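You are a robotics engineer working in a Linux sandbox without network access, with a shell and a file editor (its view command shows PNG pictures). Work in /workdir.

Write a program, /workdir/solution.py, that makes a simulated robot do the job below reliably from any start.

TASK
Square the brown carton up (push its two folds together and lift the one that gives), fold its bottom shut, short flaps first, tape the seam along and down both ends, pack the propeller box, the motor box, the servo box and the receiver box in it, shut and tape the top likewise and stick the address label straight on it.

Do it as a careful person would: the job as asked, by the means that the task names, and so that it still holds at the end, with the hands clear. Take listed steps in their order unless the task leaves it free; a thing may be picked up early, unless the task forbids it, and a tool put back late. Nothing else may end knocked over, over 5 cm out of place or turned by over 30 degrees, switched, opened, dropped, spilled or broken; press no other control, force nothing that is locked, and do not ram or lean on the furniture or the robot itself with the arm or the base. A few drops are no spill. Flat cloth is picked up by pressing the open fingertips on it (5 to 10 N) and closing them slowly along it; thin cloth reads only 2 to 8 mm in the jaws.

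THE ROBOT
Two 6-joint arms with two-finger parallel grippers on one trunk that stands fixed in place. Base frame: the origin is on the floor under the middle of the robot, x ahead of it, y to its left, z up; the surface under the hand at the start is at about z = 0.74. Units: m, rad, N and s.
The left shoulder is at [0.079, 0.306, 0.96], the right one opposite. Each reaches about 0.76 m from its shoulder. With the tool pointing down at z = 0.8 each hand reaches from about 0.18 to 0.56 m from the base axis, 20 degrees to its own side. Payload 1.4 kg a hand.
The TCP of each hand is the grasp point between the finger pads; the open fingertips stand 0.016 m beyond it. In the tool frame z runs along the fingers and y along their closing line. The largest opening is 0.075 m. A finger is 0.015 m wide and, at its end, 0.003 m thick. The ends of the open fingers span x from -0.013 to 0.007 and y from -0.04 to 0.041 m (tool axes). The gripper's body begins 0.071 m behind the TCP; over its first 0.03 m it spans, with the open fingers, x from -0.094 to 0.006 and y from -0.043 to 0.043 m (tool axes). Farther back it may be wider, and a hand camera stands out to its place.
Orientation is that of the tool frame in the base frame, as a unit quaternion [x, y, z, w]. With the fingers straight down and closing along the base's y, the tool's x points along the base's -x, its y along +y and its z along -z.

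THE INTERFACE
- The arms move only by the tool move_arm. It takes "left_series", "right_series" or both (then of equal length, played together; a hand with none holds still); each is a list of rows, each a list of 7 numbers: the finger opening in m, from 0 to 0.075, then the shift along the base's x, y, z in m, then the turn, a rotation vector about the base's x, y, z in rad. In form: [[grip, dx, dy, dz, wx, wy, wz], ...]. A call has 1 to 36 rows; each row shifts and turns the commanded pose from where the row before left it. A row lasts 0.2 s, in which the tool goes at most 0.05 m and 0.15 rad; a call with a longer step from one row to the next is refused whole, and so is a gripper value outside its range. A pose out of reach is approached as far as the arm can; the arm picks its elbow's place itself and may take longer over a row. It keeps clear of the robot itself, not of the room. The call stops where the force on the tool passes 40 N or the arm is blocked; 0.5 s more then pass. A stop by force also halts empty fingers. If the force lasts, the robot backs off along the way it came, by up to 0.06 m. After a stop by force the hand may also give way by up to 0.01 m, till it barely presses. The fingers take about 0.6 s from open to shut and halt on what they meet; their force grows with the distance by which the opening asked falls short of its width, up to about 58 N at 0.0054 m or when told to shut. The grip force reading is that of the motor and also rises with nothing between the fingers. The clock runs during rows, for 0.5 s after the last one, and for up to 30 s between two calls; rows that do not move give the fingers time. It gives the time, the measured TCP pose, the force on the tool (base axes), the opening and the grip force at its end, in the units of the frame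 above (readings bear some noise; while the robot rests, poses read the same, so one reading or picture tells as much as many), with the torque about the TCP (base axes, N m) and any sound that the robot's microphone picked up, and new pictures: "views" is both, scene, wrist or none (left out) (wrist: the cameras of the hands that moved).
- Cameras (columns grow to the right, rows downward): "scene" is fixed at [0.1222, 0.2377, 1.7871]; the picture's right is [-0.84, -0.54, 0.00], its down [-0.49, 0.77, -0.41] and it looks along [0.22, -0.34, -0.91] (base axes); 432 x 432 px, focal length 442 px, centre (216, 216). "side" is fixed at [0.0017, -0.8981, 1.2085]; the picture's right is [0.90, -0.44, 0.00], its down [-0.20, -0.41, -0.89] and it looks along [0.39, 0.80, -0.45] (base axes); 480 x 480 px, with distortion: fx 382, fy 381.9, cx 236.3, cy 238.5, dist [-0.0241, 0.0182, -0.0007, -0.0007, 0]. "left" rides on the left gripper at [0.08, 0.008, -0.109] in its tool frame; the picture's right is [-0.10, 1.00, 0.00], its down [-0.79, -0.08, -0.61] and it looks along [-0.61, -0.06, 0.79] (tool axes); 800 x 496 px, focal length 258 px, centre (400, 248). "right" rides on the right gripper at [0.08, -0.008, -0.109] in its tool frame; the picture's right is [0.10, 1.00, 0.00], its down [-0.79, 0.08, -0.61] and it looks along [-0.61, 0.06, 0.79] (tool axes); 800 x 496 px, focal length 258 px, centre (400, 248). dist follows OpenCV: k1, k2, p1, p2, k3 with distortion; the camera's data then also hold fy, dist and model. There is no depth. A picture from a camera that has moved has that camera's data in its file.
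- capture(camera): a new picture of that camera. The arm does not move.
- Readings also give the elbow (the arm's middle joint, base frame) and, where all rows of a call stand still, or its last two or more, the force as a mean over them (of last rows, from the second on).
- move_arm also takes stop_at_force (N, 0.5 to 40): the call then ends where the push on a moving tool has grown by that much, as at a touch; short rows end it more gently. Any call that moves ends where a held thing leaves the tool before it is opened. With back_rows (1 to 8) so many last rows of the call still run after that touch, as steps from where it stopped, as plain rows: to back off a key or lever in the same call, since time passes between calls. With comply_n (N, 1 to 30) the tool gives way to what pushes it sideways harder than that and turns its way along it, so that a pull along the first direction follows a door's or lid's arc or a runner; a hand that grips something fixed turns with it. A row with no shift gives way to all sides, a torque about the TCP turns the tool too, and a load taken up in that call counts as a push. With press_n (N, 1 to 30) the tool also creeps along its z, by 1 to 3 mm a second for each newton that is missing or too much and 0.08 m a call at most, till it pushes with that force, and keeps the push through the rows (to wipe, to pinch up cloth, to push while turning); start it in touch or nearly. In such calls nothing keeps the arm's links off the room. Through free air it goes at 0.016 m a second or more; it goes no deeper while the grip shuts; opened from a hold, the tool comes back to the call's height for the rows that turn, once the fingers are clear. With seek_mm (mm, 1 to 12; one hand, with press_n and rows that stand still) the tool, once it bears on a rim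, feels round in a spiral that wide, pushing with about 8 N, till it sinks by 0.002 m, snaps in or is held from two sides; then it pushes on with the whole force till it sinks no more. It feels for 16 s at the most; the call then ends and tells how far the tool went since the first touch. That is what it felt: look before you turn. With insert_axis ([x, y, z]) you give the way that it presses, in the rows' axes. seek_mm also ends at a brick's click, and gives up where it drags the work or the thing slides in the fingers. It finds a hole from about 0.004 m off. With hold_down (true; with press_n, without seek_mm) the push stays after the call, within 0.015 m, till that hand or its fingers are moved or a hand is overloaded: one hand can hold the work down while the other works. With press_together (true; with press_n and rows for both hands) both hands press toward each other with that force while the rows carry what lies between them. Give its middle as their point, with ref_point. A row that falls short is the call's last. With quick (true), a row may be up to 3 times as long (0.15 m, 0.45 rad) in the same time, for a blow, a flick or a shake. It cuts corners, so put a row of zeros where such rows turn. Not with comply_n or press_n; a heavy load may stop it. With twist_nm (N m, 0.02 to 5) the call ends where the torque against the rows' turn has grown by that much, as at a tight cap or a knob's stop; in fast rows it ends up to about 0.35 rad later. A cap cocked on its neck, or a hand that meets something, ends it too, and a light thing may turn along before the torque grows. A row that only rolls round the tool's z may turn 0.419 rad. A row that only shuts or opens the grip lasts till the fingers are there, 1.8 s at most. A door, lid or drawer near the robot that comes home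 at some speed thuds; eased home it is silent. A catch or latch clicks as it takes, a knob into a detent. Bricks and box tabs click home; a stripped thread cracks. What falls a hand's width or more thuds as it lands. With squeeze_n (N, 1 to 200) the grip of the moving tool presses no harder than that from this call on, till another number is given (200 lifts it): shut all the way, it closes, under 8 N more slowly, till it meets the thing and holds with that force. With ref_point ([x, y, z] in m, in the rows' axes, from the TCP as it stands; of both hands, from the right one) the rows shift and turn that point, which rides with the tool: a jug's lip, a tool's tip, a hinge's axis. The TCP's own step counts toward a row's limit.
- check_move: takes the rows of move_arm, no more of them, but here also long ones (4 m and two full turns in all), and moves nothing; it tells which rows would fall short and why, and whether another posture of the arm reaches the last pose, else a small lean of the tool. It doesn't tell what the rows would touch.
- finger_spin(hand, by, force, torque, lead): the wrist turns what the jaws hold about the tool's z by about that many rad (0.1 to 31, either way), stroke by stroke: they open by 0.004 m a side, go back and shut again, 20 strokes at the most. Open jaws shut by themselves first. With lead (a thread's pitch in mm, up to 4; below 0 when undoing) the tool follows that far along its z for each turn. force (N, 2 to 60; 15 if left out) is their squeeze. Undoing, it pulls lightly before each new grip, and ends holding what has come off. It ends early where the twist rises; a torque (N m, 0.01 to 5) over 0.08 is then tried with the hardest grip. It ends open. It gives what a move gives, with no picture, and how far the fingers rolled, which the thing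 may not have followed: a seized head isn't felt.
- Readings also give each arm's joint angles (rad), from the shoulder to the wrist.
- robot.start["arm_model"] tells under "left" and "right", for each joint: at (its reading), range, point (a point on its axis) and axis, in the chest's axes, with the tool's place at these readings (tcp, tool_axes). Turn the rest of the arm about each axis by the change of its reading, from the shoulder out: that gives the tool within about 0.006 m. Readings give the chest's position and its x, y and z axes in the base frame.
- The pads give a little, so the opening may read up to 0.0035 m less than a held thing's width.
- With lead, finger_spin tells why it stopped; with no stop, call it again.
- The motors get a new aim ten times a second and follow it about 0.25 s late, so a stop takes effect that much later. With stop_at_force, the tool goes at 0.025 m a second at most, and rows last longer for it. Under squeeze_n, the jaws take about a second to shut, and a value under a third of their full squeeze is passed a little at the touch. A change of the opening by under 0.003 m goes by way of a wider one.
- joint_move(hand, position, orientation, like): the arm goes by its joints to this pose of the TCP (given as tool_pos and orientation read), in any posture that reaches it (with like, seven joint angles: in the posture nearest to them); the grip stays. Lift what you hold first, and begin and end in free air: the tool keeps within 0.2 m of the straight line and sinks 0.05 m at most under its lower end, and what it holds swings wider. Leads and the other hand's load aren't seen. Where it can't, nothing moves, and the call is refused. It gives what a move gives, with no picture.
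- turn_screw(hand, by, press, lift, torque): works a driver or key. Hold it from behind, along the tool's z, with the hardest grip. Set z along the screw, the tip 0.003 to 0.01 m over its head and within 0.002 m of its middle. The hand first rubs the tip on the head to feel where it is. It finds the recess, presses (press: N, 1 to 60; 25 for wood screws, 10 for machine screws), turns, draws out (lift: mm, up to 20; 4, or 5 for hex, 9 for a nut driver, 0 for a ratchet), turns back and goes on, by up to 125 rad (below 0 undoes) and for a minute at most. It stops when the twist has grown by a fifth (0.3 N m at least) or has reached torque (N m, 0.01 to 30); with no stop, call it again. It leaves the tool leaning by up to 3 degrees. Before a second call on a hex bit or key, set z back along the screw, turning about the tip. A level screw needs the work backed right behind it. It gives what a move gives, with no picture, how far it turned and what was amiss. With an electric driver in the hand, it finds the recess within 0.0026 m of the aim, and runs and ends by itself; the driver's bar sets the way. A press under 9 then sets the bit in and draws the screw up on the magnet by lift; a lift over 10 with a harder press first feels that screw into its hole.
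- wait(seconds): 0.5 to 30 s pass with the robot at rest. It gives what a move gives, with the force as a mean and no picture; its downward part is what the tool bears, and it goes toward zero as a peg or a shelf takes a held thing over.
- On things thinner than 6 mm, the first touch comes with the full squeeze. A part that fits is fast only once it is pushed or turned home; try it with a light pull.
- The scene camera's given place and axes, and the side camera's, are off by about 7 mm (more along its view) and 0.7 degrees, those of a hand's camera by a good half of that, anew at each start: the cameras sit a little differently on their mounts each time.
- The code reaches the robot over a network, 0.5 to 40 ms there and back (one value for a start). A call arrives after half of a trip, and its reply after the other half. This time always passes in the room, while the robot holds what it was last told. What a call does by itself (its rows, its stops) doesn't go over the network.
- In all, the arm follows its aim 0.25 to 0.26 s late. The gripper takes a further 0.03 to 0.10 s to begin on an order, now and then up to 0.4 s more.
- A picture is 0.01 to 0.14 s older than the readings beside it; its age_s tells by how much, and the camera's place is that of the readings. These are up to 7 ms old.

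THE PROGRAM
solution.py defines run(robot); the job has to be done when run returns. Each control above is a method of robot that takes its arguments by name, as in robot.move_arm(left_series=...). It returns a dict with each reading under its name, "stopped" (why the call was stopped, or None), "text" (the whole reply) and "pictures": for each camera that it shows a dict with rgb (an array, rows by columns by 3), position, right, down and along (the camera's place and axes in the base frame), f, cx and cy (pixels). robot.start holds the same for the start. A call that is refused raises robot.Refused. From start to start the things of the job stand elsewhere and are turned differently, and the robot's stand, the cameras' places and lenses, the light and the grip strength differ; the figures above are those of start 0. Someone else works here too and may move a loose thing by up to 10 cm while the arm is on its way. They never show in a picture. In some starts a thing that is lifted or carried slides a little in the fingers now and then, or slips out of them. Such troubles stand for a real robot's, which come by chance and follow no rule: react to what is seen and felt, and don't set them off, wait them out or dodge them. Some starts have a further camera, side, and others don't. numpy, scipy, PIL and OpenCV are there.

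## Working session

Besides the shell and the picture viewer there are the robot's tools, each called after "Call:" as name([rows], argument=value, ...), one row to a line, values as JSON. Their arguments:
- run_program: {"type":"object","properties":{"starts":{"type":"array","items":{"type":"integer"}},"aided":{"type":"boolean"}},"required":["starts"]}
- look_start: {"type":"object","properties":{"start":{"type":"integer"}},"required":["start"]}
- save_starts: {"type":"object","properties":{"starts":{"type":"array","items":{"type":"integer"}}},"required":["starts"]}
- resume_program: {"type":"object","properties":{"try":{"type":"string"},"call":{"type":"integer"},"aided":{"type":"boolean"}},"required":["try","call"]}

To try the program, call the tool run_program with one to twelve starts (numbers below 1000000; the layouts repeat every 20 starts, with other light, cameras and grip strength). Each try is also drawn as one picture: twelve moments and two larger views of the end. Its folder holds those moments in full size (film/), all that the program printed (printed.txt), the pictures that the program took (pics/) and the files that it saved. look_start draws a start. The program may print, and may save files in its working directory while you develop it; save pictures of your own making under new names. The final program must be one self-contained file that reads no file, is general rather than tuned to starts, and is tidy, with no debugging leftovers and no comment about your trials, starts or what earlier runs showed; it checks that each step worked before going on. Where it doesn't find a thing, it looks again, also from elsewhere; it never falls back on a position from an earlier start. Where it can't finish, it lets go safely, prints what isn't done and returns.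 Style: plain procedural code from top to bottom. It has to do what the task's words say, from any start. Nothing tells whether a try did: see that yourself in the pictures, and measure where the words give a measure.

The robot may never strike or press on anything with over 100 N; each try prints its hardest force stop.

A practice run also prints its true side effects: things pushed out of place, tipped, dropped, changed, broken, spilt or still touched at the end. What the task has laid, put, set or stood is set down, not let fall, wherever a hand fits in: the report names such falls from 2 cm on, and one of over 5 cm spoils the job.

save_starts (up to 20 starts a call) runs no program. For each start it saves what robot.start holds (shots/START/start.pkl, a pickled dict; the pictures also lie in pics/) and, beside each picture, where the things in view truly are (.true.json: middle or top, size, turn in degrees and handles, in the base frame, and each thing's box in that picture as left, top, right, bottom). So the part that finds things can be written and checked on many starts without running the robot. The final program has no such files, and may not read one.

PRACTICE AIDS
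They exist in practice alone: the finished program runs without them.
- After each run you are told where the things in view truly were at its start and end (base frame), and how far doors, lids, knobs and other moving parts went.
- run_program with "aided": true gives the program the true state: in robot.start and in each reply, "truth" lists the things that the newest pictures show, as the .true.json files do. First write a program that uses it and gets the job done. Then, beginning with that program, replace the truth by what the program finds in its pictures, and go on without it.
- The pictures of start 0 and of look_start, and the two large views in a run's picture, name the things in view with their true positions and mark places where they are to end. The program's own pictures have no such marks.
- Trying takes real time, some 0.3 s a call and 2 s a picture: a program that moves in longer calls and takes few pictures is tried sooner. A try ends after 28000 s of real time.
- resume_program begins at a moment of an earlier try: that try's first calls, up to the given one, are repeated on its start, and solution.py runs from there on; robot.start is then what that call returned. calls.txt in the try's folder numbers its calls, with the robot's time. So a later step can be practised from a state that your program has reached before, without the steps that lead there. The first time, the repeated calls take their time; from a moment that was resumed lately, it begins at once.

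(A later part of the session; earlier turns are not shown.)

```bash
cd /workdir; cat dev/tape.py dev/pack.py
```

```text
from flaps import *

ROLL, ROLLER = np.array([0.0325, 0.0096, 0]), np.array([0.138, -0.0525, 0])
SHIFT_HOLD = pose([-0.075, -0.012, -0.003], aim(-Z, -X))
WORK_HOLD = pose([-0.05, -0.012, -0.003], rot(Y, -10) @ aim(-Z, X))
GUN_BALLS = np.array([*[[*(ROLL + rot(Z, a) @ (0.028 * X)), 0.031] for a in range(0, 360, 60)], [*ROLLER, 0.029], [0.1, -0.03, 0, 0.029],
                      [0.07, -0.03, 0, 0.029], [-0.005, -0.025, -0.015, 0.022], [-0.005, 0.003, -0.015, 0.022],
                      *[[h, -0.012, 0, 0.018] for h in (-0.13, -0.1, -0.07, -0.04)]])


def gun_blocks(G):
    return [block(G, (-0.022, -0.045, -0.03), (0.087, 0.064, 0.029)), block(G, (0.06, -0.066, -0.03), (0.152, 0, 0.027)),
            block(G, (-0.146, -0.023, -0.03), (-0.02, -0.001, 0.018))]


def take_gun(G, hold):
    T = G @ hold
    above = shifted(T, 0.06 * Z)
    travel("right", above, 0.05)
    lead = settle({"right": above})["right"]
    go("right", shifted(T, lead), speed=0.08)
    settle({"right": T})
    go("right", aimed("right"), grip=0, squeeze_n=200)
    del S["world"]["gun"]
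    S["load"]["right"] = np.c_[apply(inv(hold), GUN_BALLS[:, :3]), GUN_BALLS[:, 3]]


def put_gun(G, hold):
    T = G @ hold
    above = shifted(T, 0.02 * Z)
    lead = settle({"right": above})["right"]
    go("right", shifted(T, lead - 0.004 * Z), speed=0.04)
    go("right", aimed("right"), aimed("right"), grip=0.05)
    go("right", shifted(T, 0.07 * Z), speed=0.1)
    S["load"]["right"] = np.zeros((0, 4))
    S["world"]["gun"] = gun_blocks(G)


def gun_at(F, y, z, angle):
    """The gun's pose with its roller here in the seam's plane and its handle raised by this angle from the way it goes."""
    R = rot(X, angle) @ np.column_stack([-Y, Z, -X])
    return F @ pose([0, y, z] - R @ ROLLER, R)


def flaps_held(F, top, height, push=0):
    return bearing("left", F @ tip([0, 0.075, top + BOARD + 0.004 + height], axes(-90, 42, 0)), -push * Z)


def carton_held(F, top, height, push=0):
    return bearing("left", F @ tip([0.05, 0.035, top + BOARD + 0.004 + height], axes(-120, 45, -35)), push * (0.15 * F[:3, 1] - Z))


def press_down(place, F, top, opening, push):
    """Lower the left hand onto the carton's top till it bears on it with this force."""
    above = place(F, top, 0.06)
    travel("left", above, opening)
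    lead = settle({"left": above})["left"]
    go("left", *[shifted(place(F, top, h, p), lead) for h, p in ((0.035, 0), (0.015, 4), (0, 5), (0, push))], speed=0.05)


def let_up(place, F, top):
    go("left", place(F, top, 0.01), place(F, top, 0.05), speed=0.1)


def roller_aim(F, y, z, facing, angle, push, off=0):
    """The aim that presses the roller on this point of the carton, whose normal is tilted to the left by facing."""
    roller, middle = apply(inv(S["hold"]), [ROLLER, ROLL])
    normal = rot(X, -facing) @ Z
    T = gun_at(F, *([y, z] + (0.012 + off) * normal[1:]), angle) @ S["hold"]
    T = bearing("right", shifted(T, F[:3, :3] @ S["lead"]), 4.5 * Z, middle)
    return bearing("right", T, -push * F[:3, :3] @ normal, roller)


def roll(F, *steps, speed=0.04):
    """Take the roller through these steps, keeping it over the seam. Gives its place on the carton."""
    go("right", *[roller_aim(F, *step) for step in steps], speed=speed, spin=0.4)
    now = apply(inv(F) @ measured("right") @ inv(S["hold"]), ROLLER)
    S["lead"][0] -= 0.6 * now[0]
    DBG[0](steps[-1], now, S["lead"])
    return now


def tape_on(F, top):
    """Hold the flaps shut, start the tape on the right end and roll it up over the edge onto them."""
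    up = top + BOARD
    lead = S["lead"] = np.zeros(3)
    travel("right", roller_aim(F, -END, up - 0.065, -90, 120, 0, 0.04), pace=0.7)
    press_down(flaps_held, F, top, 0.06, 13)
    lead[2] = up - 0.065 - roll(F, (-END, up - 0.065, -90, 120, 0, 0.015))[2]
    roll(F, (-END, up - 0.065, -90, 120, 0, 0.004))
    roll(F, (-END, up - 0.065, -90, 120, 8))
    wall = roll(F, (-END, up - 0.02, -90, 120, 8))[1]
    if not any(roll(F, (-END, up + rise, -90, 112, 7))[1] > wall + 0.014 for rise in (-0.006, 0, 0.006, 0.012, 0.018, 0.024)):
        raise Trouble("the roller does not climb onto the carton")
    lead[2] = 0
    roll(F, (-END + 0.02, up, 0, 100, 0, 0.004))
    roll(F, (-END + 0.02, up, 0, 95, 0, -0.003), (-END + 0.024, up, 0, 90, 9))
    roll(F, (-0.07, up, 0, 82, 9))
    if roll(F, (-0.04, up, 0, 80, 9))[1] < -0.07:
        raise Trouble("the roller does not run along the seam")
    let_up(flaps_held, F, top)
    travel("left", parking("left"))


def tape_along(F, top):
    up, low = top + BOARD, 26 if top > 0.15 else 34
    roll(F, (0.02, up, 0, 60, 9))
    S["lead"][1] = 0.08 - roll(F, (0.08, up, 0, low, 8))[1]
    press_down(carton_held, F, top, 0, 18)


def tape_off(F, top):
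    """Roll the tape on to the left end and down it, and cut it there."""
    up, low = top + BOARD, 26 if top > 0.15 else 34
    level = roll(F, (0.095, up, 0, low, 8))[2]
    if not any(roll(F, (END + beyond, up, 0, low, 7))[2] < level - 0.012 for beyond in (-0.008, 0, 0.008, 0.016, 0.024)):
        raise Trouble("the roller does not leave the top")
    edge, S["lead"][1] = level - 0.012, 0
    S["lead"][2] = edge - 0.024 - roll(F, (END, edge - 0.024, 90, low, 0, 0.004))[2]
    roll(F, (END, edge - 0.024, 90, low, 0, -0.004), (END, edge - 0.028, 90, low, 8), speed=0.03)
    roll(F, (END, edge - 0.045, 90, low, 8), speed=0.03)
    roll(F, (END, edge - 0.062, 90, low, 8), speed=0.03)
    DBG[0]('down')
    roll(F, (END, edge - 0.062, 90, low, 0))
    let_up(carton_held, F, top)
    travel("left", parking("left"))
    roll(F, (END, edge - 0.062, 90, 66, 1))
    roll(F, (END, up - 0.04, 90, 66, 0, 0.06), (END, up + 0.06, 90, 70, 0, 0.06), speed=0.1)
from tape import *

BOXES = {"propeller box": (0.14, 0.036, 0.034), "motor box": (0.052, 0.052, 0.04), "servo box": (0.066, 0.042, 0.036), "receiver box": (0.072, 0.044, 0.026)}
NO_LOAD = np.zeros((0, 4))


def box_blocks(B, size):
    return [block(B, np.multiply(size, (-0.5, -0.5, 0)), np.multiply(size, (0.5, 0.5, 1)))]


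def box_hold(size, flip, lean, tilt=0):
    """The tool's pose relative to the middle of a box's bottom."""
    return pose([0, 0, max(size[2] - 0.008, 0.024 + 0.0004 * abs(tilt))], rot(Z, flip) @ rot(X, tilt) @ rot(Y, lean) @ aim(-Z, X))


def holds(hand, name, B, size, leans=(0, 8, -8), tilts=(0, 6, -6, 12, -12)):
    """The holds (flip, lean, tilt) by which the hand gets at this box, the best first."""
    distance, found = gauge(hand, ("table", name, *HANDS)), []
    for flip in range(0, 360, 90 if size[0] < 0.06 else 180):
        for lean in leans:
            for tilt in tilts:
                T = B @ box_hold(size, flip, lean, tilt)
                (q, room), (_, above) = joints(hand, T), joints(hand, shifted(T, 0.05 * Z))
                clear = distance(*balls(hand, q, size[1] + 0.02)).min() if min(room, above) > 0.06 else -1
                if clear > 0.002:
                    found.append((abs(lean) / 2 + abs(tilt) - 500 * min(clear, 0.025) - 20 * min(room, 0.3), flip, lean, tilt))
                    break
    return [hold[1:] for hold in sorted(found)]


def footprint(B, size):
    return apply(B, [[x * size[0], y * size[1], 0.02] for x in (-0.5, -0.25, 0, 0.25, 0.5) for y in (-0.5, 0.5)])


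def free_spots(name, size):
    """Poses on the table where this box is clear of everything, the roomiest and nearest to the right arm first."""
    distance, found = gauge("right", ("table", name, *HANDS)), []
    for x in np.arange(0.2, 0.62, 0.02):
        for y in np.arange(-0.7, 0.45, 0.02):
            for yaw in np.radians(np.arange(0, 180, 30)):
                B = frame(x, y, yaw)
                P = footprint(B, size)
                if min(cv2.pointPolygonTest(S["hull"], p[:2], True) for p in P[[0, 1, -2, -1]]) > -0.005:
                    clear = distance(P).min()
                    if clear > 0.025:
                        found.append((max(np.hypot(x - 0.06, y + 0.3), 0.46) / 3 - min(clear, 0.05), x, y, yaw))
    return [frame(*spot[1:]) for spot in sorted(found)]


def take_box(hand, name, B, size, hold):
    T = B @ box_hold(size, *hold)
    above = shifted(T, 0.05 * Z)
    travel(hand, above, min(OPEN, size[1] + 0.024))
    lead = settle({hand: above})[hand]
    go(hand, shifted(T, lead), speed=0.08)
    settle({hand: T})
    go(hand, aimed(hand), grip=0, squeeze_n=20)
    del S["world"][name]
    along = np.linspace(size[1] - size[0], size[0] - size[1], 4) / 2
    S["load"][hand] = np.c_[apply(inv(box_hold(size, *hold[:2])), [[x, 0, size[2] / 2] for x in along]), [0.6 * size[1]] * 4]
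    go(hand, shifted(above, lead), speed=0.08)
    DBG[0]("took", gap(hand))


def lower_box(hand, T, size, lead):
    go(hand, shifted(T, lead + 0.008 * Z), speed=0.06)
    lead = settle({hand: shifted(T, 0.008 * Z)})[hand]
    go(hand, shifted(T, lead), speed=0.04)
    DBG[0]("lowered", gap(hand))
    go(hand, aimed(hand), aimed(hand), aimed(hand), grip=size[1] + 0.012)
    S["load"][hand] = NO_LOAD
    return lead


def plan_move(name, B, size, hands):
    """A hand, its hold on the box, a free spot where the right hand gets at the box, and the hold there."""
    takes = {hand: holds(hand, name, B, size, (0, 10, -10, 20, -20), (0, 8, -8, 16, -16, 24, -24)) for hand in hands}
    for spot in free_spots(name, size):
        for hand in hands:
            for take in takes[hand]:
                puts = holds(hand, name, spot, size, take[1:2], (0, 6, -6))
                if puts and holds("right", name, spot, size, tilts=(0, 6, -6)):
                    return hand, take, spot, puts[0]
    raise Trouble(f"there is no place to put the {name}")


def move_box(name, hands):
    B, size = S["find"](name)
    hand, take, spot, put = plan_move(name, B, size, hands)
    DBG[0]("plan", hand, take, spot[:2, 3], put)
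    take_box(hand, name, B, size, take)
    T = spot @ box_hold(size, *put)
    above = shifted(T, 0.05 * Z)
    travel(hand, above, pace=0.7)
    lower_box(hand, T, size, settle({hand: above})[hand])
    go(hand, above, speed=0.1)
    S["world"][name] = box_blocks(spot, size)
    travel(hand, parking(hand))


def stow(name, F, lane, floor):
    """Put a box into the carton, in this lane and at this height. The hand only just fits the carton's length."""
    B, size = S["find"](name)
    if not holds("right", name, B, size):
        move_box(name, HANDS)
        B, size = S["find"](name)
    hold = holds("right", name, B, size)[0]
    DBG[0]("hold", hold)
    take_box("right", name, B, size, hold)
    box = apply(inv(box_hold(size, *hold[:2])), cuboid(np.multiply(size, (-0.5, -0.5, 0)), np.multiply(size, (0.5, 0.5, 1))))
    tilt = 0 if lane < 0 else 10 if floor < 0.02 else 5
    at = lambda y, z, tilt=tilt: F @ pose([lane, -y, z], rot(Y, -tilt) @ aim(-Z, -Y))
    above, entry, low = at(0.008, 0.25, 12), at(0.008, 0.125), at(-0.014, floor + box[:, 2].max() + 0.0003 * tilt + 0.001)
    travel("right", above, pace=0.7)
    lead = settle({"right": above})["right"]
    go("right", shifted(at(0.008, 0.18), lead), shifted(entry, lead), speed=0.1)
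    lead = settle({"right": entry})["right"]
    go("right", shifted(at(-0.014, 0.1), lead), speed=0.06)
    lead = lower_box("right", low, size, lead)
    go("right", *[shifted(T, lead) for T in (at(-0.014, 0.1), entry, at(0.008, 0.18), above)], speed=0.1)
    return floor + size[2]
```

```bash
cd /workdir; cat dev/devtools.py dev/tt.py dev/dry.py dev/L dev/V; cat solution.py
```

```text
"""Development only: logging wrapper round the robot, checkpoints."""
import pickle, time, os, sys, glob, numpy as np
from core import *
from motion import *
np.set_printoptions(precision=4, suppress=True, linewidth=200)
KNOWN=('t','stops so far','left_','right_','chest','truth','pictures','text','stopped','taken','left joints allow','right joints allow')
class Logged:
    def __init__(s, robot):
        s.r=robot; s.out=open('log.txt','w',buffering=1); s.std=sys.stdout; sys.stdout=s.out; s.start=robot.start; s.Refused=robot.Refused; s.log=[]; s.n=0; s.t0=time.time(); s.quiet=False
    def keep(s,name,kw,r):
        e={k:v for k,v in r.items() if k!='pictures'}
        e['pictures']={c:{k:v for k,v in p.items() if k!='rgb'} for c,p in r.get('pictures',{}).items()}
        if 'truth' in r:
            S['truth']=r['truth']; S.setdefault('known',{}).update({t['name']:t for t in r['truth']})
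        with open('log.pkl','ab') as f: pickle.dump((s.n,name,kw,e,{k:v for k,v in S.items() if k not in('robot','reading','truth','find')}),f)
        for c,p in r.get('pictures',{}).items(): cv2.imwrite(f'p{s.n:03d}_{c}.png',p['rgb'][...,::-1],[cv2.IMWRITE_PNG_COMPRESSION,1])
    def __getattr__(s,name):
        f=getattr(s.r,name)
        def g(**kw):
            r=f(**kw); s.n+=1; s.keep(name,kw,r)
            if name!='capture':
                extra={k:v for k,v in r.items() if not (k=='t' or k.startswith(KNOWN[1:]))}
                out=f"#{s.n} t={r.get('t')} "
                for h in HANDS:
                    if h+'_series' in kw or kw.get('hand')==h:
                        T=truly(h,as_read(h,r),S['error'][h]); A=aimed(h)
                        out+=f"{h[0].upper()} e={np.round((T[:3,3]-A[:3,3])*1000).astype(int)} a={np.degrees(apart(A,T)[1]):.1f} F={np.round(r[h+'_force']).astype(int)} g={r[h+'_finger_gap']} "
                if r.get('stopped'): out+=' STOP '+str(r['stopped']).replace('the force on the tool ','').replace('stopped in ','').split(';')[0][:90]
                if extra: out+=' '+str(extra)
                if not s.quiet or extra or r.get('stopped'): print(out)
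            return r
        return g
def thing(name):
    return S['known'].get(name)
def angles(tag=''):
    if 'truth' not in S: return
    print('   ',tag,' '.join(sorted(''.join(w[0] for w in t['name'].split()[2:4]).upper()+'=%d'%t['now'] for t in S['truth'] if 'now' in t)), [v for k,v in (thing('brown carton') or {}).items() if k in('centre','yaw','tilt')])
def snap(*cams):
    out=[S['robot'].capture(camera=c) for c in cams if c in S['mount']]
    print('    pics',S['robot'].n,cams)
def mark(tag):
    S['mark']=tag; S['reading']=S['robot'].wait(seconds=0.5)
    print('== MARK',tag,'call',S['robot'].n,'wall %.0f'%(time.time()-S['robot'].t0))
def boot(robot,run=None,call=None):
    """Begin afresh, or pick up S from that call of that run."""
    L=Logged(robot); r=robot.start
    if run:
        with open(sorted(glob.glob(f'/workdir/runs/{run}*'))[0]+'/log.pkl','rb') as f:
            while True:
                e=pickle.load(f)
                if e[0]==call: break
        S.update(e[4]); S.setdefault('place',np.array([0.3827,-0.122,-0.2183])); S.update(robot=L,reading=r); L.n=call
        import plan; S.setdefault('world',{'room':plan.room_blocks(frame0())}); S.setdefault('load',{h:np.zeros((0,4)) for h in HANDS})
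        print('resumed; off by',[np.round(np.subtract(r[h+'_tool_pos'],e[3].get(h+'_tool_pos',r[h+'_tool_pos']))*1e3,1) for h in HANDS])
    else: begin(L)
    L.keep('start',{},r)
def st(tag='',cam='scene'):
    snap(cam); c=thing('brown carton'); K=frame0()
    print('      ',tag,'wall',thing('brown carton left wall')['now'],c['centre'],c['yaw'],c['tilt'],*[np.round(apply(inv(K)@measured(h),[-0.0025,0,0.016])*1e3).astype(int) for h in HANDS],' '.join(sorted(''.join(w[0] for w in t['name'].split()[2:4]).upper()+'=%d'%t['now'] for t in S['truth'] if 'flap' in t['name'] and abs(t['now'])>=1)))
def frame0():
    x,y,yaw=S['place']; return pose([x,y,TABLE],turn(yaw*Z))
def carton_from(truth):
    """True carton pose: origin at the walls' middle, x to the front wall, y to the left wall, z to the top."""
    A,B=[],[]; W={'front':(0.08675,0),'back':(-0.08675,0),'left':(0,0.12175),'right':(0,-0.12175)}
    for t in truth:
        w=t['name'].split()
        if w[:2]!=['brown','carton']: continue
        if len(w)==2: A.append((0.08675,0,0)); B.append(t['centre'])
        elif w[-1]=='wall': A.append((*W[w[2]],0)); B.append(t['centre'])
        elif w[-1]=='flap': A.append((*W[w[2]],(1 if w[3]=='top' else -1)*(0.0505 if w[2] in('front','back') else 0.047))); B.append(t['pivot'])
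    A,B=np.array(A,float),np.array(B,float)
    R=Rotation.align_vectors(B-B.mean(0),A-A.mean(0))[0].as_matrix()
    return pose(B.mean(0)-R@A.mean(0),R)
def flaps_of(truth):
    return ' '.join(sorted(''.join(w[0] for w in t['name'].split()[2:4]).upper()+'=%.0f'%t['now'] for t in truth if 'now' in t and t['name'].startswith('brown') and (abs(t['now'])>=1.5) and ('wall' not in t['name'] or abs(t['now']-90)>1.5)))
def tc(tag='',cams=('scene',)):
    snap(*cams); C=carton_from(S['truth'])
    yaw=np.arctan2(-C[0,1],C[1,1]); R=turn(-yaw*Z)@C[:3,:3]
    print('      ',tag,'at',np.round(C[:3,3]-[0,0,TABLE],3),'yaw %.1f phi %.1f side %.1f'%(np.degrees(yaw),np.degrees(np.arctan2(R[0,2],R[2,2]))%360,np.degrees(np.arcsin(R[2,1]))),flaps_of(S['truth']))
    return C
def true_gun():
    t=thing('red tape gun'); return pose(t['centre'],rot(Z,t['yaw']))
def on_walls():
    """The hands' parts in the frames of the true end walls: along the wall, out of it, up."""
    T={t['name']:t for t in S['known'].values()}; C=carton_from(S['truth']); out=''
    names={t['name'] for t in S['truth']}
    for h,s in (('left',1),('right',-1)):
        w=T[f'brown carton {h} wall']; a=np.radians(w['now'])
        L,R=(np.array(T[f'brown carton {k} wall']['centre']) for k in ('left','right'))
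        f,b=np.array(T['brown carton']['centre']),np.array(T['brown carton back wall']['centre'])
        x=unit(b-f); z=unit(np.cross(x,L-R)); W=pose(w['centre'],np.column_stack([x,s*np.cross(z,x),z]))
        M=measured(h); g=gap(h)/2
        loc=lambda p:(apply(M,p)-W[:3,3])@W[:3,:3]
        from body import hand_parts
        P=loc(np.vstack(hand_parts(h,gap(h))[1:4:2]+hand_parts(h,gap(h))[4:])); P=P[(abs(P[:,0])<0.1)&(abs(P[:,2])<0.14)]
        out+=f" {h[0]} tips {np.round(loc([[-0.0025,y,0.016] for y in ((-g,g) if h=='left' else (0,))])*1e3).astype(int).tolist()} body {np.round(P[P[:,1].argmin()]*1e3).astype(int) if len(P) else ''} aerr {np.degrees(rotvec(M[:3,:3]@aimed(h)[:3,:3].T)).round(1)}"
    print('           ',out)

DRY=sys.argv[0].endswith('dry.py')
def true_world():
    from plan import block
    for n,t in S['known'].items():
        if n.endswith(' box') or n=='label feeder':
            h=np.array(t['size'])/2; S['world'][n]=[block(pose(t['centre'],rot(Z,t['yaw'])),-h,h)]
from devtools import *
from pack import *
P=apply(inv(WORK_HOLD),ROLLER); r=0.012
def roller(): return apply(inv(S['F'])@measured('right'),P)
def show(tag,cams=('side',)):
    tc(tag,cams); g=[t for t in S['truth'] if 'gun' in t['name']]
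    G=measured('right')@inv(WORK_HOLD)
    print('        roller',(roller()*1e3).round(),'true-meas',g and (S['F'][:3,:3].T@(g[0]['centre']-G[:3,3])*1e3).round(),'M',np.round(S['F'][:3,:3].T@S['reading']['right_moment'],2))
def at(y,z,a,fy=0,fz=0,x=0):
    F=S['F']; T=shifted(gun_at(F,y,z,a),x*F[:3,0])@WORK_HOLD
    W=bearing('right',T,4.5*Z,apply(inv(WORK_HOLD),[0.03,0,0]))
    return bearing('right',W,F[:3,:3]@[0,fy,fz],P)
def spy(point,d):
    best=None
    for roll in range(0,360,15):
        T=pose(point+d,aim(-d,Y)@rot(Z,roll)@rot(X,-15))@inv(S['mount']['left']); q,room=joints('left',T)
        c=gauge('left')(*balls('left',q,0.075)).min()
        sc=min(room,0.15)+min(c,0.06)*5
        if best is None or sc>best[0]: best=(sc,T)
    print('spy',best[0]); travel('left',best[1],0.075)

def aided_setup(n):
    from t_lay import LAY
    K,th=LAY[n]; P=[apply(K,cuboid((-0.136,-0.207,0),(0.136,0.207,0))),apply(K,[[0.25,0.25,0],[0.25,-0.25,0]])]
    for k,t in th.items():
        if k.endswith(' box') or k=='label feeder':
            h=np.array(t['size'])/2; P.append(apply(pose(t['centre'],rot(Z,t['yaw'])),cuboid(-h,h)))
    S['hull']=cv2.convexHull(np.vstack(P)[:,:2].astype(np.float32))
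    if 'table' not in S['world']: S['world']['table']=S['world']['room'][:1]; S['world']['room']=S['world']['room'][1:]
    def find(name):
        if DRY and name in S['world']: return inv(S['world'][name][0][0])@pose([0,0,-BOXES[name][2]/2]),BOXES[name]
        snap('scene','side'); t=thing(name); B=frame(*t['centre'][:2],np.radians(t['yaw'])); S['world'][name]=box_blocks(B,BOXES[name]); return B,BOXES[name]
    S['find']=find
def inside(F):
    for t in S['truth']:
        if t['name'].endswith(' box'): print('      ',t['name'],np.round(apply(inv(F),t['centre'])*1e3),round(t['yaw']-np.degrees(heading(F))),t['tilt'])

def standing(tag,top,*flaps):
    C=tc(tag); F=S['F']=frame(*C[:2,3],heading(C)); S['world']['carton']=carton_blocks(F,top,*flaps); return F
"""dry.py RUN CALL: run solution.py against a robot that tracks perfectly and sees nothing new."""
import sys,os,pickle,glob,runpy
sys.path.insert(0,'/workdir/dev')
from devtools import *
run,call=sys.argv[1],int(sys.argv[2])
last={};truth=None
with open(sorted(glob.glob(f'/workdir/runs/{run}*'))[0]+'/log.pkl','rb') as f:
    while True:
        e=pickle.load(f); last.update({k:v for k,v in e[3].items() if k!='pictures'})
        if e[0]==call: break
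class Fake:
    Refused=ValueError
    def __init__(s):
        s.start=dict(last,pictures={},stopped=None,text=''); s.T={h:e[4]['sent'][h] for h in HANDS}; s.r=dict(s.start); s.r.pop('heard',None); s.r.pop('arm_model',None)
    def move_arm(s,**kw):
        import plan
        worst={}
        for h in HANDS:
            T=s.T[h]
            for row in kw.get(h+'_series',[]):
                T=pose(T[:3,3]+row[1:4],turn(row[4:])@T[:3,:3]); q,room=joints(h,T)
                if room<0.03: worst[h+' room']=min(worst.get(h+' room',1),round(room,2))
                P,r=plan.balls(h,joints(h,truly(h,T,S['error'][h]))[0],row[0])
                for name in S['world']:
                    if name=='carton' or name.endswith(' box') and sys._getframe(4).f_code.co_name=='take_box': continue
                    d=plan.gauge(h,[n for n in S['world'] if n!=name]+list(HANDS))(P,r)
                    if name=='table': d[len(d)-11-len(S['load'][h]):-11]=1
                    if d.min()<0.008: worst[h+' '+name]=min(worst.get(h+' '+name,(1,)),(round(float(d.min()),3),int(d.argmin())))
        if worst: print('   tight',sys._getframe(3).f_code.co_name,sys._getframe(4).f_code.co_name,sys._getframe(5).f_code.co_name,{k:str(v) for k,v in worst.items()},file=out)
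        for h in HANDS:
            for row in kw.get(h+'_series',[]):
                s.T[h]=pose(s.T[h][:3,3]+row[1:4],turn(row[4:])@s.T[h][:3,:3]); s.r[h+'_finger_gap']=row[0]
            s.r[h+'_tool_pos']=list(s.T[h][:3,3]); s.r[h+'_orientation']=list(Rotation.from_matrix(s.T[h][:3,:3]).as_quat())
        s.r['t']=round(s.r['t']+0.5+0.2*max(len(kw.get(h+'_series',[])) for h in HANDS),1)
        return dict(s.r)
    def wait(s,seconds): return dict(s.r)
    def capture(s,camera): return dict(pictures={},truth=last['truth'])
os.makedirs('/workdir/tmp/dry',exist_ok=True); os.chdir('/workdir/tmp/dry')
if os.path.exists('log.pkl'): os.remove('log.pkl')
out=sys.stdout
try:
    runpy.run_path('/workdir/solution.py')['run'](Fake()); print('dry run ok, t =',S['reading']['t'],file=out)
except BaseException:
    import traceback; sys.stdout.flush(); print(open("log.txt").read()[-600:],file=out); print(traceback.format_exc()[-900:].replace("np.float64",""),file=out); sys.exit(1)
#!/bin/bash
d=$(ls -d /workdir/runs/${1:-*}* | tail -1); grep -v "^left True\|^right True\|^    pics" $d/log.txt | cut -c1-260
#!/bin/bash
cd /workdir; dev/L; python3 dev/mont.py L "$@" 2>&1 | tail -1
import sys; sys.path.insert(0,'/workdir/dev')
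from tt import *
def run(robot):
    boot(robot,'057',418); robot=S['robot']; robot.quiet=True; top=0.1045
    DBG[0]=lambda *a: tc(str(a),('side','scene'))
    F=standing('short',top,0,0,60,60); inside(F)
    fold_long(F,top,True); mark('long')
    F=standing('long',top,50,50,90,90); snap('side')
```

```bash
cd /workdir; cat dev/fit.py dev/survey.py
```

```text
from body import *

LONG, WIDE, HIGH, BOARD, FLAP = 0.24, 0.17, 0.101, 0.0035, 0.085


def prepare(view, grey=None):
    """Add white-balanced colour measures to a view. grey is the table's colour in this camera."""
    rgb = cv2.GaussianBlur(view["rgb"].astype(np.float32), (0, 0), 0.6)
    if grey is None:
        spots = np.array([[x, y, TABLE] for x in np.arange(0.22, 0.62, 0.01) for y in np.arange(-0.5, 0.2, 0.01)])
        spots = spots[(spots - view["T"][:3, 3]) @ view["T"][:3, 2] > 0.03]
        px = project(view, spots)
        px = px[((px > 0) & (px < np.array(rgb.shape[1::-1]) - 1)).all(1)]
        c = sample(rgb, px) + 1
        warm = np.log(c[:, 0] / c[:, 2])
        c = c[(c[:, 1] > 0.8 * np.median(c[:, 1])) & (np.abs(np.log(c[:, 0] * c[:, 2] / c[:, 1] ** 2)) < 0.2) & (warm > -0.1)]
        warm = np.log(c[:, 0] / c[:, 2])
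        grey = np.median(c[warm < np.percentile(warm, 10) + 0.15], 0)
    view["grey"] = grey
    view["lin"] = lin = (rgb / grey).astype(np.float32)
    log = np.log(lin + 0.03)
    view["u"], view["w"] = u, w = log[..., 0] - log[..., 1], log[..., 1] - log[..., 2]
    warm = lin[..., 0] - lin[..., 2]
    view["card"] = np.dstack([warm, ramp(u, 0.08, 0.16) * ramp(w, 0.08, 0.18) * ramp(w - u, -0.25, -0.1) * ramp(w - 2 * u, 0.45, 0.25) * ramp(warm, 0.1, 0.2)])
    return view


def ramp(x, a, b):
    return np.clip((x - a) / (b - a), 0, 1).astype(np.float32)


def rim_samples(view, T, faces, hidden, step=7):
    """Points on the outline of these quadrilaterals as seen from T: face, corner, and part of the way to the next."""
    scale = 3
    px = project(view, faces, T)
    front = (((faces - T[:3, 3]) @ T[:3, 2]) > 0.01).all(1)
    h, w = hidden.shape
    cover = np.zeros((h * scale, w * scale), np.uint8)
    for face, quad, whole in zip(faces, px, front):
        if not whole:
            fine = np.linspace(face, np.roll(face, -1, 0), 30).reshape(-1, 3)
            quad = project(view, fine[(fine - T[:3, 3]) @ T[:3, 2] > 0.01], T)
        if len(quad) > 2:
            cv2.fillConvexPoly(cover, cv2.convexHull(((quad + 0.5) * scale).astype(np.int32)), 1)
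    picks = []
    for i, face in enumerate(faces):
        for k in range(4):
            n = int(np.clip(np.linalg.norm(px[i, k] - px[i, (k + 1) % 4]) / step, 2, 60))
            picks += [(i, k, t) for t in (np.arange(n) + 0.5) / n]
    picks = np.array(picks)
    i, k = picks[:, 0].astype(int), picks[:, 1].astype(int)
    P = rim_points(faces, picks)
    p = project(view, P, T)
    along = project(view, P + 1e-3 * (faces[i, (k + 1) % 4] - faces[i, k]), T) - p
    normal = along[:, ::-1] * [1, -1] / (np.linalg.norm(along, axis=1, keepdims=True) + 1e-12)
    inward = project(view, P + 1e-2 * (faces[i].mean(1) - P), T) - p
    normal *= np.where((normal * inward).sum(1) > 0, -1, 1)[:, None]
    ok = ((P - T[:3, 3]) @ T[:3, 2] > 0.02) & ((p > 3) & (p < [w - 4, h - 4])).all(1)
    ok &= sample(cover, (p + 1.5 * normal + 0.5) * scale) == 0
    ok &= sample(cover, (p - 2 * normal + 0.5) * scale) == 1
    ok &= sample(hidden, p) == 0
    return picks[ok], p[ok], normal[ok]


def rim_points(faces, picks):
    i, k, t = picks[:, 0].astype(int), picks[:, 1].astype(int), picks[:, 2:]
    return faces[i, k] * (1 - t) + faces[i, (k + 1) % 4] * t


def find_rim(image, hidden, p, normal, reach):
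    """Where, along each normal, the thing ends. image holds a colour contrast and how like the thing each pixel is."""
    d = np.arange(-reach - 3, reach + 3.01, 0.5)
    px = p[:, None] + d[:, None] * normal[:, None]
    level, like = np.moveaxis(sample(image, px), -1, 0)
    blind = (sample(hidden, px) > 0) | ((px < 1) | (px > np.array(hidden.shape[::-1]) - 2)).any(-1)
    n = len(d) - 12
    inside = sum(level[:, j:j + n] for j in (1, 2, 3, 4)) / 4
    outside = sum(level[:, j:j + n] for j in (8, 9, 10, 11)) / 4
    score = (inside - outside) / (np.abs(inside) + 0.1) * like[:, 2:2 + n] * ~(blind[:, :n] | blind[:, 12:])
    best = (score * np.exp(-0.5 * (d[6:-6] / reach) ** 2)).argmax(1)
    rows = np.arange(len(p))[:, None]
    near = best[:, None] + np.arange(2, 11)
    slope = np.maximum(level[rows, near - 1] - level[rows, near + 1], 0) ** 2 + 1e-9
    return (slope * d[near]).sum(1) / slope.sum(1), ramp(score[rows[:, 0], best], 0.2, 0.45)


def fit_outline(scene, x, spread, views, reaches, key="card"):
    """Fit x so that the faces of scene(x) = (faces, camera poses) have the outline that the views show.

    Returns x, its covariance, and for each view the rim points expected and those found where expected."""
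    start, x, spread = np.array(x, float), np.array(x, float), np.array(spread, float)
    for reach in reaches:
        faces, cameras = scene(x)
        found = []
        for view, T in zip(views, cameras):
            picks, p, normal = rim_samples(view, T, faces, view["hidden"])
            shift, weight = find_rim(view[key], view["hidden"], p, normal, reach) if len(p) else (np.zeros(0),) * 2
            found.append((picks, p + shift[:, None] * normal, normal, weight))

        def misses(x):
            faces, cameras = scene(x)
            return [((project(v, rim_points(faces, f[0]), T) - f[1]) * f[2]).sum(1) for v, T, f in zip(views, cameras, found)]

        weight = np.concatenate([f[3] for f in found])
        now = np.concatenate(misses(x))
        J = np.column_stack([(np.concatenate(misses(x + 1e-3 * e)) - now) / 1e-3 for e in np.diag(spread)])
        step = np.zeros(len(x))
        for scale in (reach / 2, reach / 3, reach / 4, reach / 4):
            w = weight / (1 + ((now + J @ step) / scale) ** 2) ** 2 / max(1, reach / 4) ** 2
            H = J.T @ (w[:, None] * J) + np.eye(len(x))
            step = -np.linalg.solve(H, J.T @ (w * now) + (x - start) / spread)
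        x = x + step * spread
    tally = np.array([(len(m), ((np.abs(m) < 1.5) & (f[3] > 0.3)).sum()) for m, f in zip(misses(x), found)])
    return x, np.linalg.inv(H) * np.outer(spread, spread), tally


def nudge(x):
    return pose(x[:3], turn(x[3:6]))
from fit import *
from motion import *

BEAM = cuboid((-0.07, -0.44, 0.79), (0.158, 0.44, 0.862))
POST = barrel((-0.047, 0, 0.86), (-0.047, 0, 1.7), 0.03)
TIPS = np.array([[0.005, -0.039, 0.015], [0.005, 0.039, 0.015]])


def frame(x, y, yaw, z=TABLE):
    return pose([x, y, z], turn(yaw * Z))


def look(camera):
    """A new picture with its corrected camera pose, its colour measures and a mask of the robot."""
    return seen(camera, S["robot"].capture(camera=camera)["pictures"][camera])


def seen(camera, picture):
    view = view_of(picture)
    view["camera"] = camera
    view["T"] = measured(camera) @ S["mount"][camera] if camera in HANDS else S["mount"][camera]
    prepare(view, S["grey"].get(camera))
    others = [p for h in HANDS if h != camera for p in arm_parts(h, measured(h), gap(h))]
    view["hidden"] = paint(view, others + [BEAM, POST], 16 if camera in HANDS else 5)
    if camera in HANDS:
        view["read"] = as_read(camera)
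        view["hidden"] |= paint(view, [apply(measured(camera), p) for p in hand_parts(camera, gap(camera))[:6]], 14)
    return view


def flat_faces():
    """The upper layer of the flat carton. Its middle is the origin, y points to the left fold, x to the top flaps."""
    left, slot = (LONG + WIDE) / 2 + 0.0016, (LONG - WIDE) / 2

    def quad(y0, y1, x0, x1):
        return [[x, y, np.interp(y, [slot, left], [0.0135, 0.007])] for x, y in ((x0, y0), (x0, y1), (x1, y1), (x1, y0))]

    faces = [quad(slot, left, -0.047, 0.047), quad(-left, slot, -HIGH / 2, HIGH / 2)]
    for s in (-1, 1):
        faces += [quad(slot + 0.0033, left - 0.0037, s * 0.047, s * 0.1358), quad(0.0037 - left, slot - 0.0033, s * HIGH / 2, s * 0.1358)]
    return np.array(faces)


def table_map(view, image, height, step=0.005):
    """The picture laid out on a level plane: its values, where they are known, and the places of the cells."""
    cells = np.dstack([*np.meshgrid(np.arange(-0.05, 0.9, step), np.arange(-0.85, 0.5, step), indexing="ij")])
    cells = np.dstack([cells, np.full(cells.shape[:2], height)])
    px = project(view, cells)
    known = ((cells - view["T"][:3, 3]) @ view["T"][:3, 2] > 0.03) & ((px > 1) & (px < np.array(image.shape[1::-1]) - 2)).all(-1)
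    return sample(image, px), known & (sample(view["hidden"], px) == 0), cells


def match_flat(view, near=None):
    """The place (x, y, yaw) where the flat carton's outline best covers the brown of a picture, and how well."""
    like, known, cells = table_map(view, view["card"][..., 1], TABLE + 0.01)
    vote = ((2 * like - 1) * known).astype(np.float32)
    allowed = (cells[..., 0] > 0.15) & (cells[..., 0] < 0.7) & (np.abs(cells[..., 1]) < 0.5)
    if near is not None:
        allowed &= np.linalg.norm(cells[..., :2] - near[:2], axis=-1) < 0.13
    grid = np.dstack(np.meshgrid(*[np.arange(-58, 59) * 0.005] * 2, indexing="ij"))
    best = (-np.inf,)
    for yaw in np.radians(np.arange(-45, 46, 3)) if near is None else near[2] + np.radians(np.arange(-15, 16, 3)):
        beyond = (np.abs(grid @ turn(yaw * Z)[:2, :2]) - [0.1358, 0.205]).max(-1)
        kernel = np.where(beyond < 0, np.where(beyond > -0.025, 1, 0.3), np.where(beyond < 0.025, -1, 0)).astype(np.float32)
        score = np.where(allowed, cv2.filter2D(vote, -1, kernel / np.abs(kernel).sum(), borderType=cv2.BORDER_CONSTANT), -1)
        k = np.unravel_index(score.argmax(), score.shape)
        if score[k] > best[0]:
            best = (score[k], np.array([*cells[k][:2], yaw]))
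    return best[1], best[0]


def find_flat(view):
    place, score = match_flat(view)
    place, _, tally = fit_outline(lambda x: (apply(frame(*x), flat_faces()), [view["T"]]), place, [0.02, 0.02, 0.1], [view], (6, 4, 3, 2))
    return place, score, tally[0]


def sweep(hand, q0, q1, pace=1):
    """The rows that take the arm from one set of joint angles to another."""
    fine = [links(hand, q0 + s * (q1 - q0))[-1] for s in np.linspace(0, 1, 13)]
    n = int(np.ceil(12 * max(max(d / 0.046, a / 0.14) for d, a in map(apart, fine, fine[1:])) / pace)) or 1
    return [links(hand, q0 + s * (q1 - q0))[-1] for s in np.arange(1, n + 1) / n]


def parking(hand):
    return pose([0.27, 0.42 if hand == "left" else -0.5, 0.98], aim([0.15, 0, -1], -X))


def viewpoints(hand, K, count):
    """Joint angles, as unlike as may be, from which the hand's camera sees the flat carton at K, with free ways between them."""
    def roomy(T):
        P = np.vstack(arm_parts(hand, T, OPEN)[:-2])
        return (P[:, 2].min() > 0.845 and apply(inv(K), P)[:, 0].max() < 0.24 and np.maximum(P[:, 0] - 0.19, P[:, 2] - 0.9).min() > 0
                and np.hypot(P[:, 0] + 0.047, P[:, 1]).min() > 0.14 and (P[:, 1].max() < 0.24 if hand == "right" else P[:, 1].min() > -0.32))

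    chance, pool = np.random.default_rng(0), []
    for _ in range(2500):
        d = chance.uniform([-0.25, -0.33, 0.19], [0.15, 0.33, 0.42])
        R = aim(-d, Y) @ rot(Z, chance.uniform(0, 360)) @ rot(X, chance.uniform(-30, 0)) @ rot(Y, chance.uniform(-25, 25))
        T = pose(K[:3, 3] + d, R) @ inv(S["mount"][hand])
        q, room = joints(hand, T)
        if np.linalg.norm(d) < 0.45 and room > 0.12 and roomy(T):
            pool.append(q)
    home = joints(hand, parking(hand))[0]
    pool, chosen = np.array(pool), []
    while len(chosen) < count and len(pool):
        spread = np.min([np.linalg.norm((pool - q) * [2, 2, 2, 1, 1.3, 0.5], axis=1) for q in chosen or [home]], 0)
        k = spread.argmax() if chosen else spread.argmin()
        if all(roomy(links(hand, q + s * (pool[k] - q))[-1]) for q in chosen + [home] for s in (0.3, 0.7)):
            chosen.append(pool[k])
        pool = np.delete(pool, k, 0)
    order = [home]
    while chosen:
        order.append(chosen.pop(np.argmin([np.abs(q - order[-1]).max() for q in chosen])))
    return order[1:]


def sight(view, place):
    """The camera's pose relative to the flat carton, with its covariance, or None if the outline does not fit."""
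    faces = flat_faces()
    T = inv(frame(*match_flat(view, place)[0])) @ view["T"]
    wide = view["camera"] in HANDS
    x, C, tally = fit_outline(lambda x: (faces, [T @ nudge(x)]), np.zeros(6), [0.03] * 3 + [0.1 if wide else 0.03] * 3, [view],
                              (24, 18, 12, 8, 5, 3, 3, 2) if wide else (4, 3, 2, 2))
    if tally[0, 1] > max(30, 0.6 * tally[0, 0]):
        return view["camera"], view.get("read"), T @ nudge(x), C


def fingertips(hand, views):
    """Where the corners of the open fingertips show in the hand's camera, or None."""
    red = np.percentile([v["rgb"][..., 0] for v in views], 75, axis=0).astype(np.float32)
    tips = []
    for u, v in project(views[0], TIPS, S["mount"][hand]):
        x0, y0 = int(u) - 28, int(v) - 32
        patch = cv2.resize(red[y0:y0 + 64, x0:x0 + 56], None, fx=4, fy=4, interpolation=cv2.INTER_CUBIC)
        dark, light = np.percentile(patch[-40:], 15), np.median(patch[:40])
        if light < 1.8 * dark:
            return None
        labels = cv2.connectedComponents((patch < 0.45 * dark + 0.55 * light).astype(np.uint8))[1]
        ys, xs = np.nonzero(labels == np.bincount(labels[-1][labels[-1] > 0]).argmax())
        if ys.min() < 8:
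            return None
        tips.append([x0 + (xs[ys < ys.min() + 8].mean() + 0.5) / 4 - 0.5, y0 + ys.min() / 4 - 0.5])
    return views[0], np.array(tips)


def calibrate(sightings, tips, place, mounts):
    """Fit the arms' errors, the cameras' mounts and the carton's place to the sightings."""
    cameras = (*HANDS, "scene")
    spread = np.r_[[0.1, 0.1, 0.3], [0.015, 0.015, 0.02, 0.045, 0.03, 0.05, 0.005, 0.005, 0.005] * 2,
                   ([0.004] * 3 + [0.007] * 3) * 2, [0.008] * 3 + [0.012] * 3]
    slack = np.diag([0.0012] * 3 + [0.005] * 3) ** 2
    whiten = [np.linalg.inv(np.linalg.cholesky(C + slack * (c in HANDS))) for c, _, _, C in sightings]
    middle = {h: pose([0.33, BASE[h][1] / 2, 0.87], aim(-Z, -X)) for h in HANDS}

    def split(y):
        x = y * spread
        error = {h: np.r_[e[:6], e[6:] + (middle[h] - truly(h, middle[h], e))[:3, 3] + e[6:]] for h, e in zip(HANDS, x[3:21].reshape(2, 9))}
        return place + x[:3], error, {c: mounts[c] @ nudge(n) for c, n in zip(cameras, x[21:].reshape(3, 6))}

    def misses(y):
        at, error, mount = split(y)
        out = []
        for (c, read, T, _), W in zip(sightings, whiten):
            D = inv(frame(*at) @ T) @ (truly(c, read, error[c]) @ mount[c] if c in HANDS else mount[c])
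            out.append(W @ np.r_[D[:3, 3], rotvec(D[:3, :3])])
        out += [(project(t[0], TIPS, mount[h]) - t[1]).ravel() / 1.2 for h, t in tips.items() if t]
        return np.concatenate(out + [y])

    y = np.zeros(len(spread))
    for step in range(4):
        r = misses(y)
        if step < 2:
            J = np.column_stack([(misses(y + 1e-3 * e) - r) / 1e-3 for e in np.eye(len(y))])
        misfit = np.sqrt((r[:6 * len(sightings)].reshape(-1, 6) ** 2).mean(1))
        weight = np.ones(len(r))
        weight[:6 * len(sightings)] = np.repeat(1 / np.sqrt(1 + (step > 0) * (misfit / 2) ** 4), 6)
        y -= np.linalg.lstsq(J * weight[:, None], r * weight, rcond=None)[0]
    at, S["error"], mount = split(y)
    S["mount"].update(mount)
    return at, misfit


def survey(count=8):
    """Look at the flat carton from many sides to learn how the arms and cameras truly stand. Gives the carton's place."""
    mounts = dict(S["mount"])
    go_both([parking("left")], [parking("right")], {h: OPEN for h in HANDS})
    scene = look("scene")
    S["grey"]["scene"] = scene["grey"]
    guess = place = find_flat(scene)[0]
    sightings, tips = [s for s in [sight(scene, place)] if s], {}
    for hand in HANDS:
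        views = []
        for q in viewpoints(hand, frame(*place), count):
            play({hand: sweep(hand, joints(hand, aimed(hand))[0], q)})
            views.append(look(hand))
            found = sight(views[-1], place)
            if found:
                sightings.append(found)
                place, misfit = calibrate(sightings, tips, guess, mounts)
            print(hand, bool(found), place, np.round(misfit, 1))
        S["grey"][hand] = np.median([v["grey"] for v in views], 0)
        tips[hand] = fingertips(hand, views)
        play({hand: sweep(hand, joints(hand, aimed(hand))[0], joints(hand, parking(hand))[0])})
    place, misfit = calibrate(sightings, tips, guess, mounts)
    print(place, np.round(misfit, 1), {h: t and t[1] for h, t in tips.items()})
    for c in mounts:
        D = inv(mounts[c]) @ S["mount"][c]
        print(c, np.round(S["error"].get(c, 0) * np.r_[[57.3] * 6, [1e3] * 3], 1), np.round(D[:3, 3] * 1e3, 1), np.round(np.degrees(rotvec(D[:3, :3])), 2))
    return place
```

```bash
cd /workdir; cat runs/021_start2/solution.py; cat runs/048_start2/solution.py; cat runs/056_start2/solution.py; ls runs | tail -15; cat dev/t_pose3.py dev/t_lay.py
```

```text
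import sys; sys.path.insert(0,'/workdir/dev')
from devtools import *
from survey import *
def run(robot):
    boot(robot,'008',43); K=frame(*S['place']); c,a=K[:3,0],K[:3,1]; S['robot'].quiet=True
    lean=lambda d: rot(c,d)@aim(-Z,-c)
    RL=lean(-32); g=0.045
    P=lambda y,z:apply(K,[0,y,z])
    outer=np.array([-0.0025,-g/2,0.016]); inner=np.array([-0.0025,g/2,0.016]); mid=np.array([-0.0025,0,0.016])
    at=lambda p,R,q: pose(p-R@q,R)
    H=lambda: [np.round(apply(inv(K)@measured(h),q)*1e3,1) for h,q in zip(HANDS,(mid,outer))]
    go('right',shifted(aimed('right'),0.05*Z)); go('right',at(P(-0.216,0.03),lean(30),outer),grip=g)
    zl,zr=-0.0026,0.0002
    tests=((0,0.0055,24),)
    for hl,hr,F in tests:
        y0=apply(inv(K),thing('brown carton')['centre'])[1]-0.085
        G={'left':tip(P(y0+0.209,zl+hl),RL),'right':at(P(y0-0.213,zr+hr),lean(30),outer)}
        go_both([G['left']],[G['right']],speed=0.05); settle(G,0.0008,3)
        G={'left':shifted(G['left'],-0.002*a),'right':shifted(G['right'],0.005*a)}
        go_both([shifted(aimed('left'),-0.006*a)],[shifted(aimed('right'),0.007*a)],speed=0.03); print((hl,hr,F),H())
        lead={h:aimed(h)[:3,3]-G[h][:3,3] for h in HANDS}
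        def both(up,F):
            return bearing('left',shifted(G['left'],lead['left']),-F*a-2*Z),bearing('right',shifted(G['right'],lead['right']+up*Z),F*a,outer)
        go_both(*zip(*[both(*p) for p in ((0,4),(0,F))]),speed=0.05,spin=0.2); print(H())
        go_both(*zip(*[both(*p) for p in ((0.012,F),)]),speed=0.03,spin=0.2); st()
        opened=thing('brown carton left wall')['now']>3
        if (hl,hr,F)==tests[-1]: break
        go_both(*zip(*[both(*p) for p in ((0.006,10),(-0.002,8),(-0.002,0))]),speed=0.05,spin=0.2)
        go_both([shifted(aimed('left'),0.007*a)],[shifted(aimed('right'),-0.025*a)],speed=0.05); st('after')
    if not opened: return
    S['robot'].quiet=False
    def both(d,F,s=0,up=0):
        s=s*(0.1+y0)-y0; lam=np.interp(d,[30,80],[30,40]); e=np.interp(d,[45,90],[0.002,0.026])
        t=np.radians(d); sl=np.radians(max(d,90-lam))
        p=P(-0.037-s-0.17*np.cos(t)+e*np.cos(sl),0.003+up+0.17*np.sin(t)-e*np.sin(sl))
        return bearing('left',tip(P(0.207-s,zl+up),RL),-F*a-2*Z*(up==0)),bearing('right',at(p,lean(lam),outer),F*a+1*Z,outer)
    for seq in ([(8,20),(12,16),(20,12),(30,9)],[(45,6),(60,4)],[(62,4,0,0.012),(70,3,0.5,0.012),(80,2,1,0.012)],[(90,2,1,0.004)]):
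        go_both(*zip(*[both(*p) for p in seq]),speed=0.06,spin=0.2); st(seq[-1]); print(H()); snap('side')
    s=0.1
    def top(d,F,up=0):
        t=np.radians(d); lam=(180-d)/2-5
        return bearing('right',at(P(-0.035-s-0.17*np.cos(t)+np.interp(d,[90,150],[0.033,0.031]),0.007+0.17*np.sin(t)+up),lean(lam),inner),-F*Z,inner)
    go('right',top(90,8),speed=0.04); st('pressed'); snap('side')
    go('left',tip(P(0.235-s,0.02),RL),tip(P(0.27-s,0.1),RL),tip(P(0.33,0.2),lean(-10)),speed=0.1); st('left away'); mark('held')
    if thing('brown carton left wall')['now']<70: return
    for most in (120,140,150):
        go('right',*[top(d,np.interp(d,[100,130],[8,3])) for d in np.linspace(90,most,7)],speed=0.08); st(('bent',most)); snap('side')
        go('right',*[top(d,np.interp(d,[100,130],[8,3])) for d in np.linspace(most,90,7)],speed=0.08); st('back')
    go('right',top(90,0),top(90,0,0.05),speed=0.05); st('free'); snap('side'); mark('free')
import sys; sys.path.insert(0,'/workdir/dev')
from tt import *
import tape
def standing(tag,*flaps):
    C=tc(tag); F=S['F']=frame(*C[:2,3],heading(C)); S['world']['carton']=carton_blocks(F,0.1863,*flaps); return F
def run(robot):
    boot(robot,'047',151); robot=S['robot']; top=0.1863; robot.quiet=True
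    G=pose([0.3497,-0.4614,0.769],rot(Z,-13))
    F=standing('long',53,53,90,90)
    travel('left',parking('left')); travel('right',pose([0.3,-0.46,0.93],aim(-Z,-X)),OPEN); snap('right')
    if 'dry' not in os.getcwd(): G=true_gun()
    S['world']['gun']=gun_blocks(G)
    for d in range(0,90,5):
        G2=G@pose(ROLL)@pose([0,0,0],rot(Z,d))@pose(-ROLL)
        if joints('right',G2@WORK_HOLD)[1]>0.15: break
    take_gun(G,SHIFT_HOLD)
    go('right',shifted(G@SHIFT_HOLD,0.025*Z),speed=0.06)
    go('right',shifted(G2@SHIFT_HOLD,0.025*Z),speed=0.1)
    put_gun(G2,SHIFT_HOLD); snap('right')
    G2=S['G']=true_gun() if 'dry' not in os.getcwd() else G2
    take_gun(G2,WORK_HOLD); S['hold']=WORK_HOLD
    go('right',shifted(G2@WORK_HOLD,0.05*Z),speed=0.06); mark('gun')
    def dbg(*a):
        print(*[np.round(v,3) for v in a if not isinstance(v,str)],S['reading'].get('heard'))
        if isinstance(a[0],str): show(a[0],('scene','side')); mark(a[0])
    tape.dbg=dbg
    tape_seam(F,top); mark('taped')
    F=standing('taped',90,90,90,90)
    travel('right',shifted(G2@WORK_HOLD,0.1*Z),pace=0.7)
    spy(apply(F,[0,END,top-0.03]),F[:3,:3]@[0.1,0.22,0.1]); show('spy',('left','side','scene'))
import sys; sys.path.insert(0,'/workdir/dev')
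from tt import *
def run(robot):
    boot(robot,'053',230); robot=S['robot']; robot.quiet=True
    C=tc('taped'); true_world(); aided_setup(2)
    tumble(C,np.array([0.385,-0.18,np.radians(8)]),True); mark('lying')
    C=tc('lying',('scene','side')) if not DRY else frame(0.385,-0.18,np.radians(8))@pose([0,0,0.0885],rot(Y,270))
    tumble(C,np.array([0.38,-0.15,np.radians(28)]),True)
    for h in HANDS: travel(h,parking(h))
    C=tc('upright',('scene','side')) if not DRY else frame(0.38,-0.15,np.radians(30)); mark('upright')
    DBG[0]=print
    height={0.036:0.007,-0.024:0.007}
    for name,lane in zip(BOXES,(0.036,-0.024,-0.024,0.036)):
        F=S['F']=frame(*C[:2,3],heading(C)); S['world']['carton']=carton_blocks(F,0.1045)
        height[lane]=stow(name,F,lane,height[lane])
        if not DRY: C=tc(name,('scene','right')); inside(F)
        travel('right',parking('right')); mark(name)
044_start2
045_start2
046_start2
047_start2
048_start2
049_start2
050_start2
051_start2
052_start2
053_start2
054_start2
055_start2
056_start2
057_start2
058_start2
from t_pose import *
top=0.1045
def dense(parts): 
    return np.vstack([np.vstack([(1-t)*p[:,None]+t*p[None] for t in (0,0.33,0.5)]).reshape(-1,3) for p in parts])
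def clear(hand,T,F,flaps,parts,which):
    S['world']={'c':[carton_blocks(F,top,*flaps)[i] for i in which]}
    ap=arm_parts(hand,T,0); return gauge(hand,HANDS)(dense([ap[i] for i in parts])).min()
for az,x in ((90,-0.033),(82,-0.025),(75,-0.015),(75,-0.025),(68,-0.01)):
    out=[]
    for F in FS:
        T=F@tip([x,0.062,top-0.002],axes(az,42,180))
        out.append([joints('right',T)[1],clear('right',T,F,(0,0,90,90),(1,3,4,5,8),(1,))]+[clear('right',T,F,(0,a,90,90),range(11),(3,)) for a in (30,35,40,45)])
    print(az,x,np.min(out,0).round(3))
for lean,y in ((66,0.103),(75,0.107),(82,0.11),(90,0.11)):
    out=[]
    for F in FS:
        Ts=[F@pose([0.08675,0,top],rot(Y,-a))@pose([0,y,0.06],axes(-90,lean)) for a in (0,35,70)]
        row=[joints('left',T)[1] for T in Ts]+[clear('left',Ts[2],F,(0,70,90,90),range(1,11),(0,1,4,5))]
        S['world']={'room':room_blocks(frame(0.6,0,0))}; row+=[score('left',T)[1] for T in Ts]
        out.append(row)
    print(lean,np.min(out,0).round(3))
import json,glob,pickle,numpy as np
from survey import *
LAY={}
for n in range(20):
    th={}
    for f in glob.glob(f'/workdir/shots/{n}/pics/*.true.json'):
        for t in json.load(open(f))['things']: th[t['name']]=t
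    c=th['brown carton']; yaw=np.radians(c['yaw']+90); o=apply(frame(*c['centre'][:2],yaw),[0,-0.085,0]); K=frame(*o[:2],yaw)
    LAY[n]=(K,th)
if __name__=='__main__':
  for n,(K,th) in LAY.items():
    yaw=np.degrees(np.arctan2(K[1,0],K[0,0]))
    s=f'{n:2d} K {K[0,3]:.3f} {K[1,3]:.3f} {yaw:4.0f} |'
    for k in('motor box','servo box','receiver box','propeller box','address label','red tape gun'):
        if k in th:
            p=apply(inv(K),th[k]['centre']); s+=f" {k[:3]} {p[0]*1e3:4.0f} {p[1]*1e3:4.0f} {(th[k]['yaw']-yaw+180)%360-180:4.0f}|"
        else: s+=' '+k[:3]+' '*15+'|'
    print(s)
```

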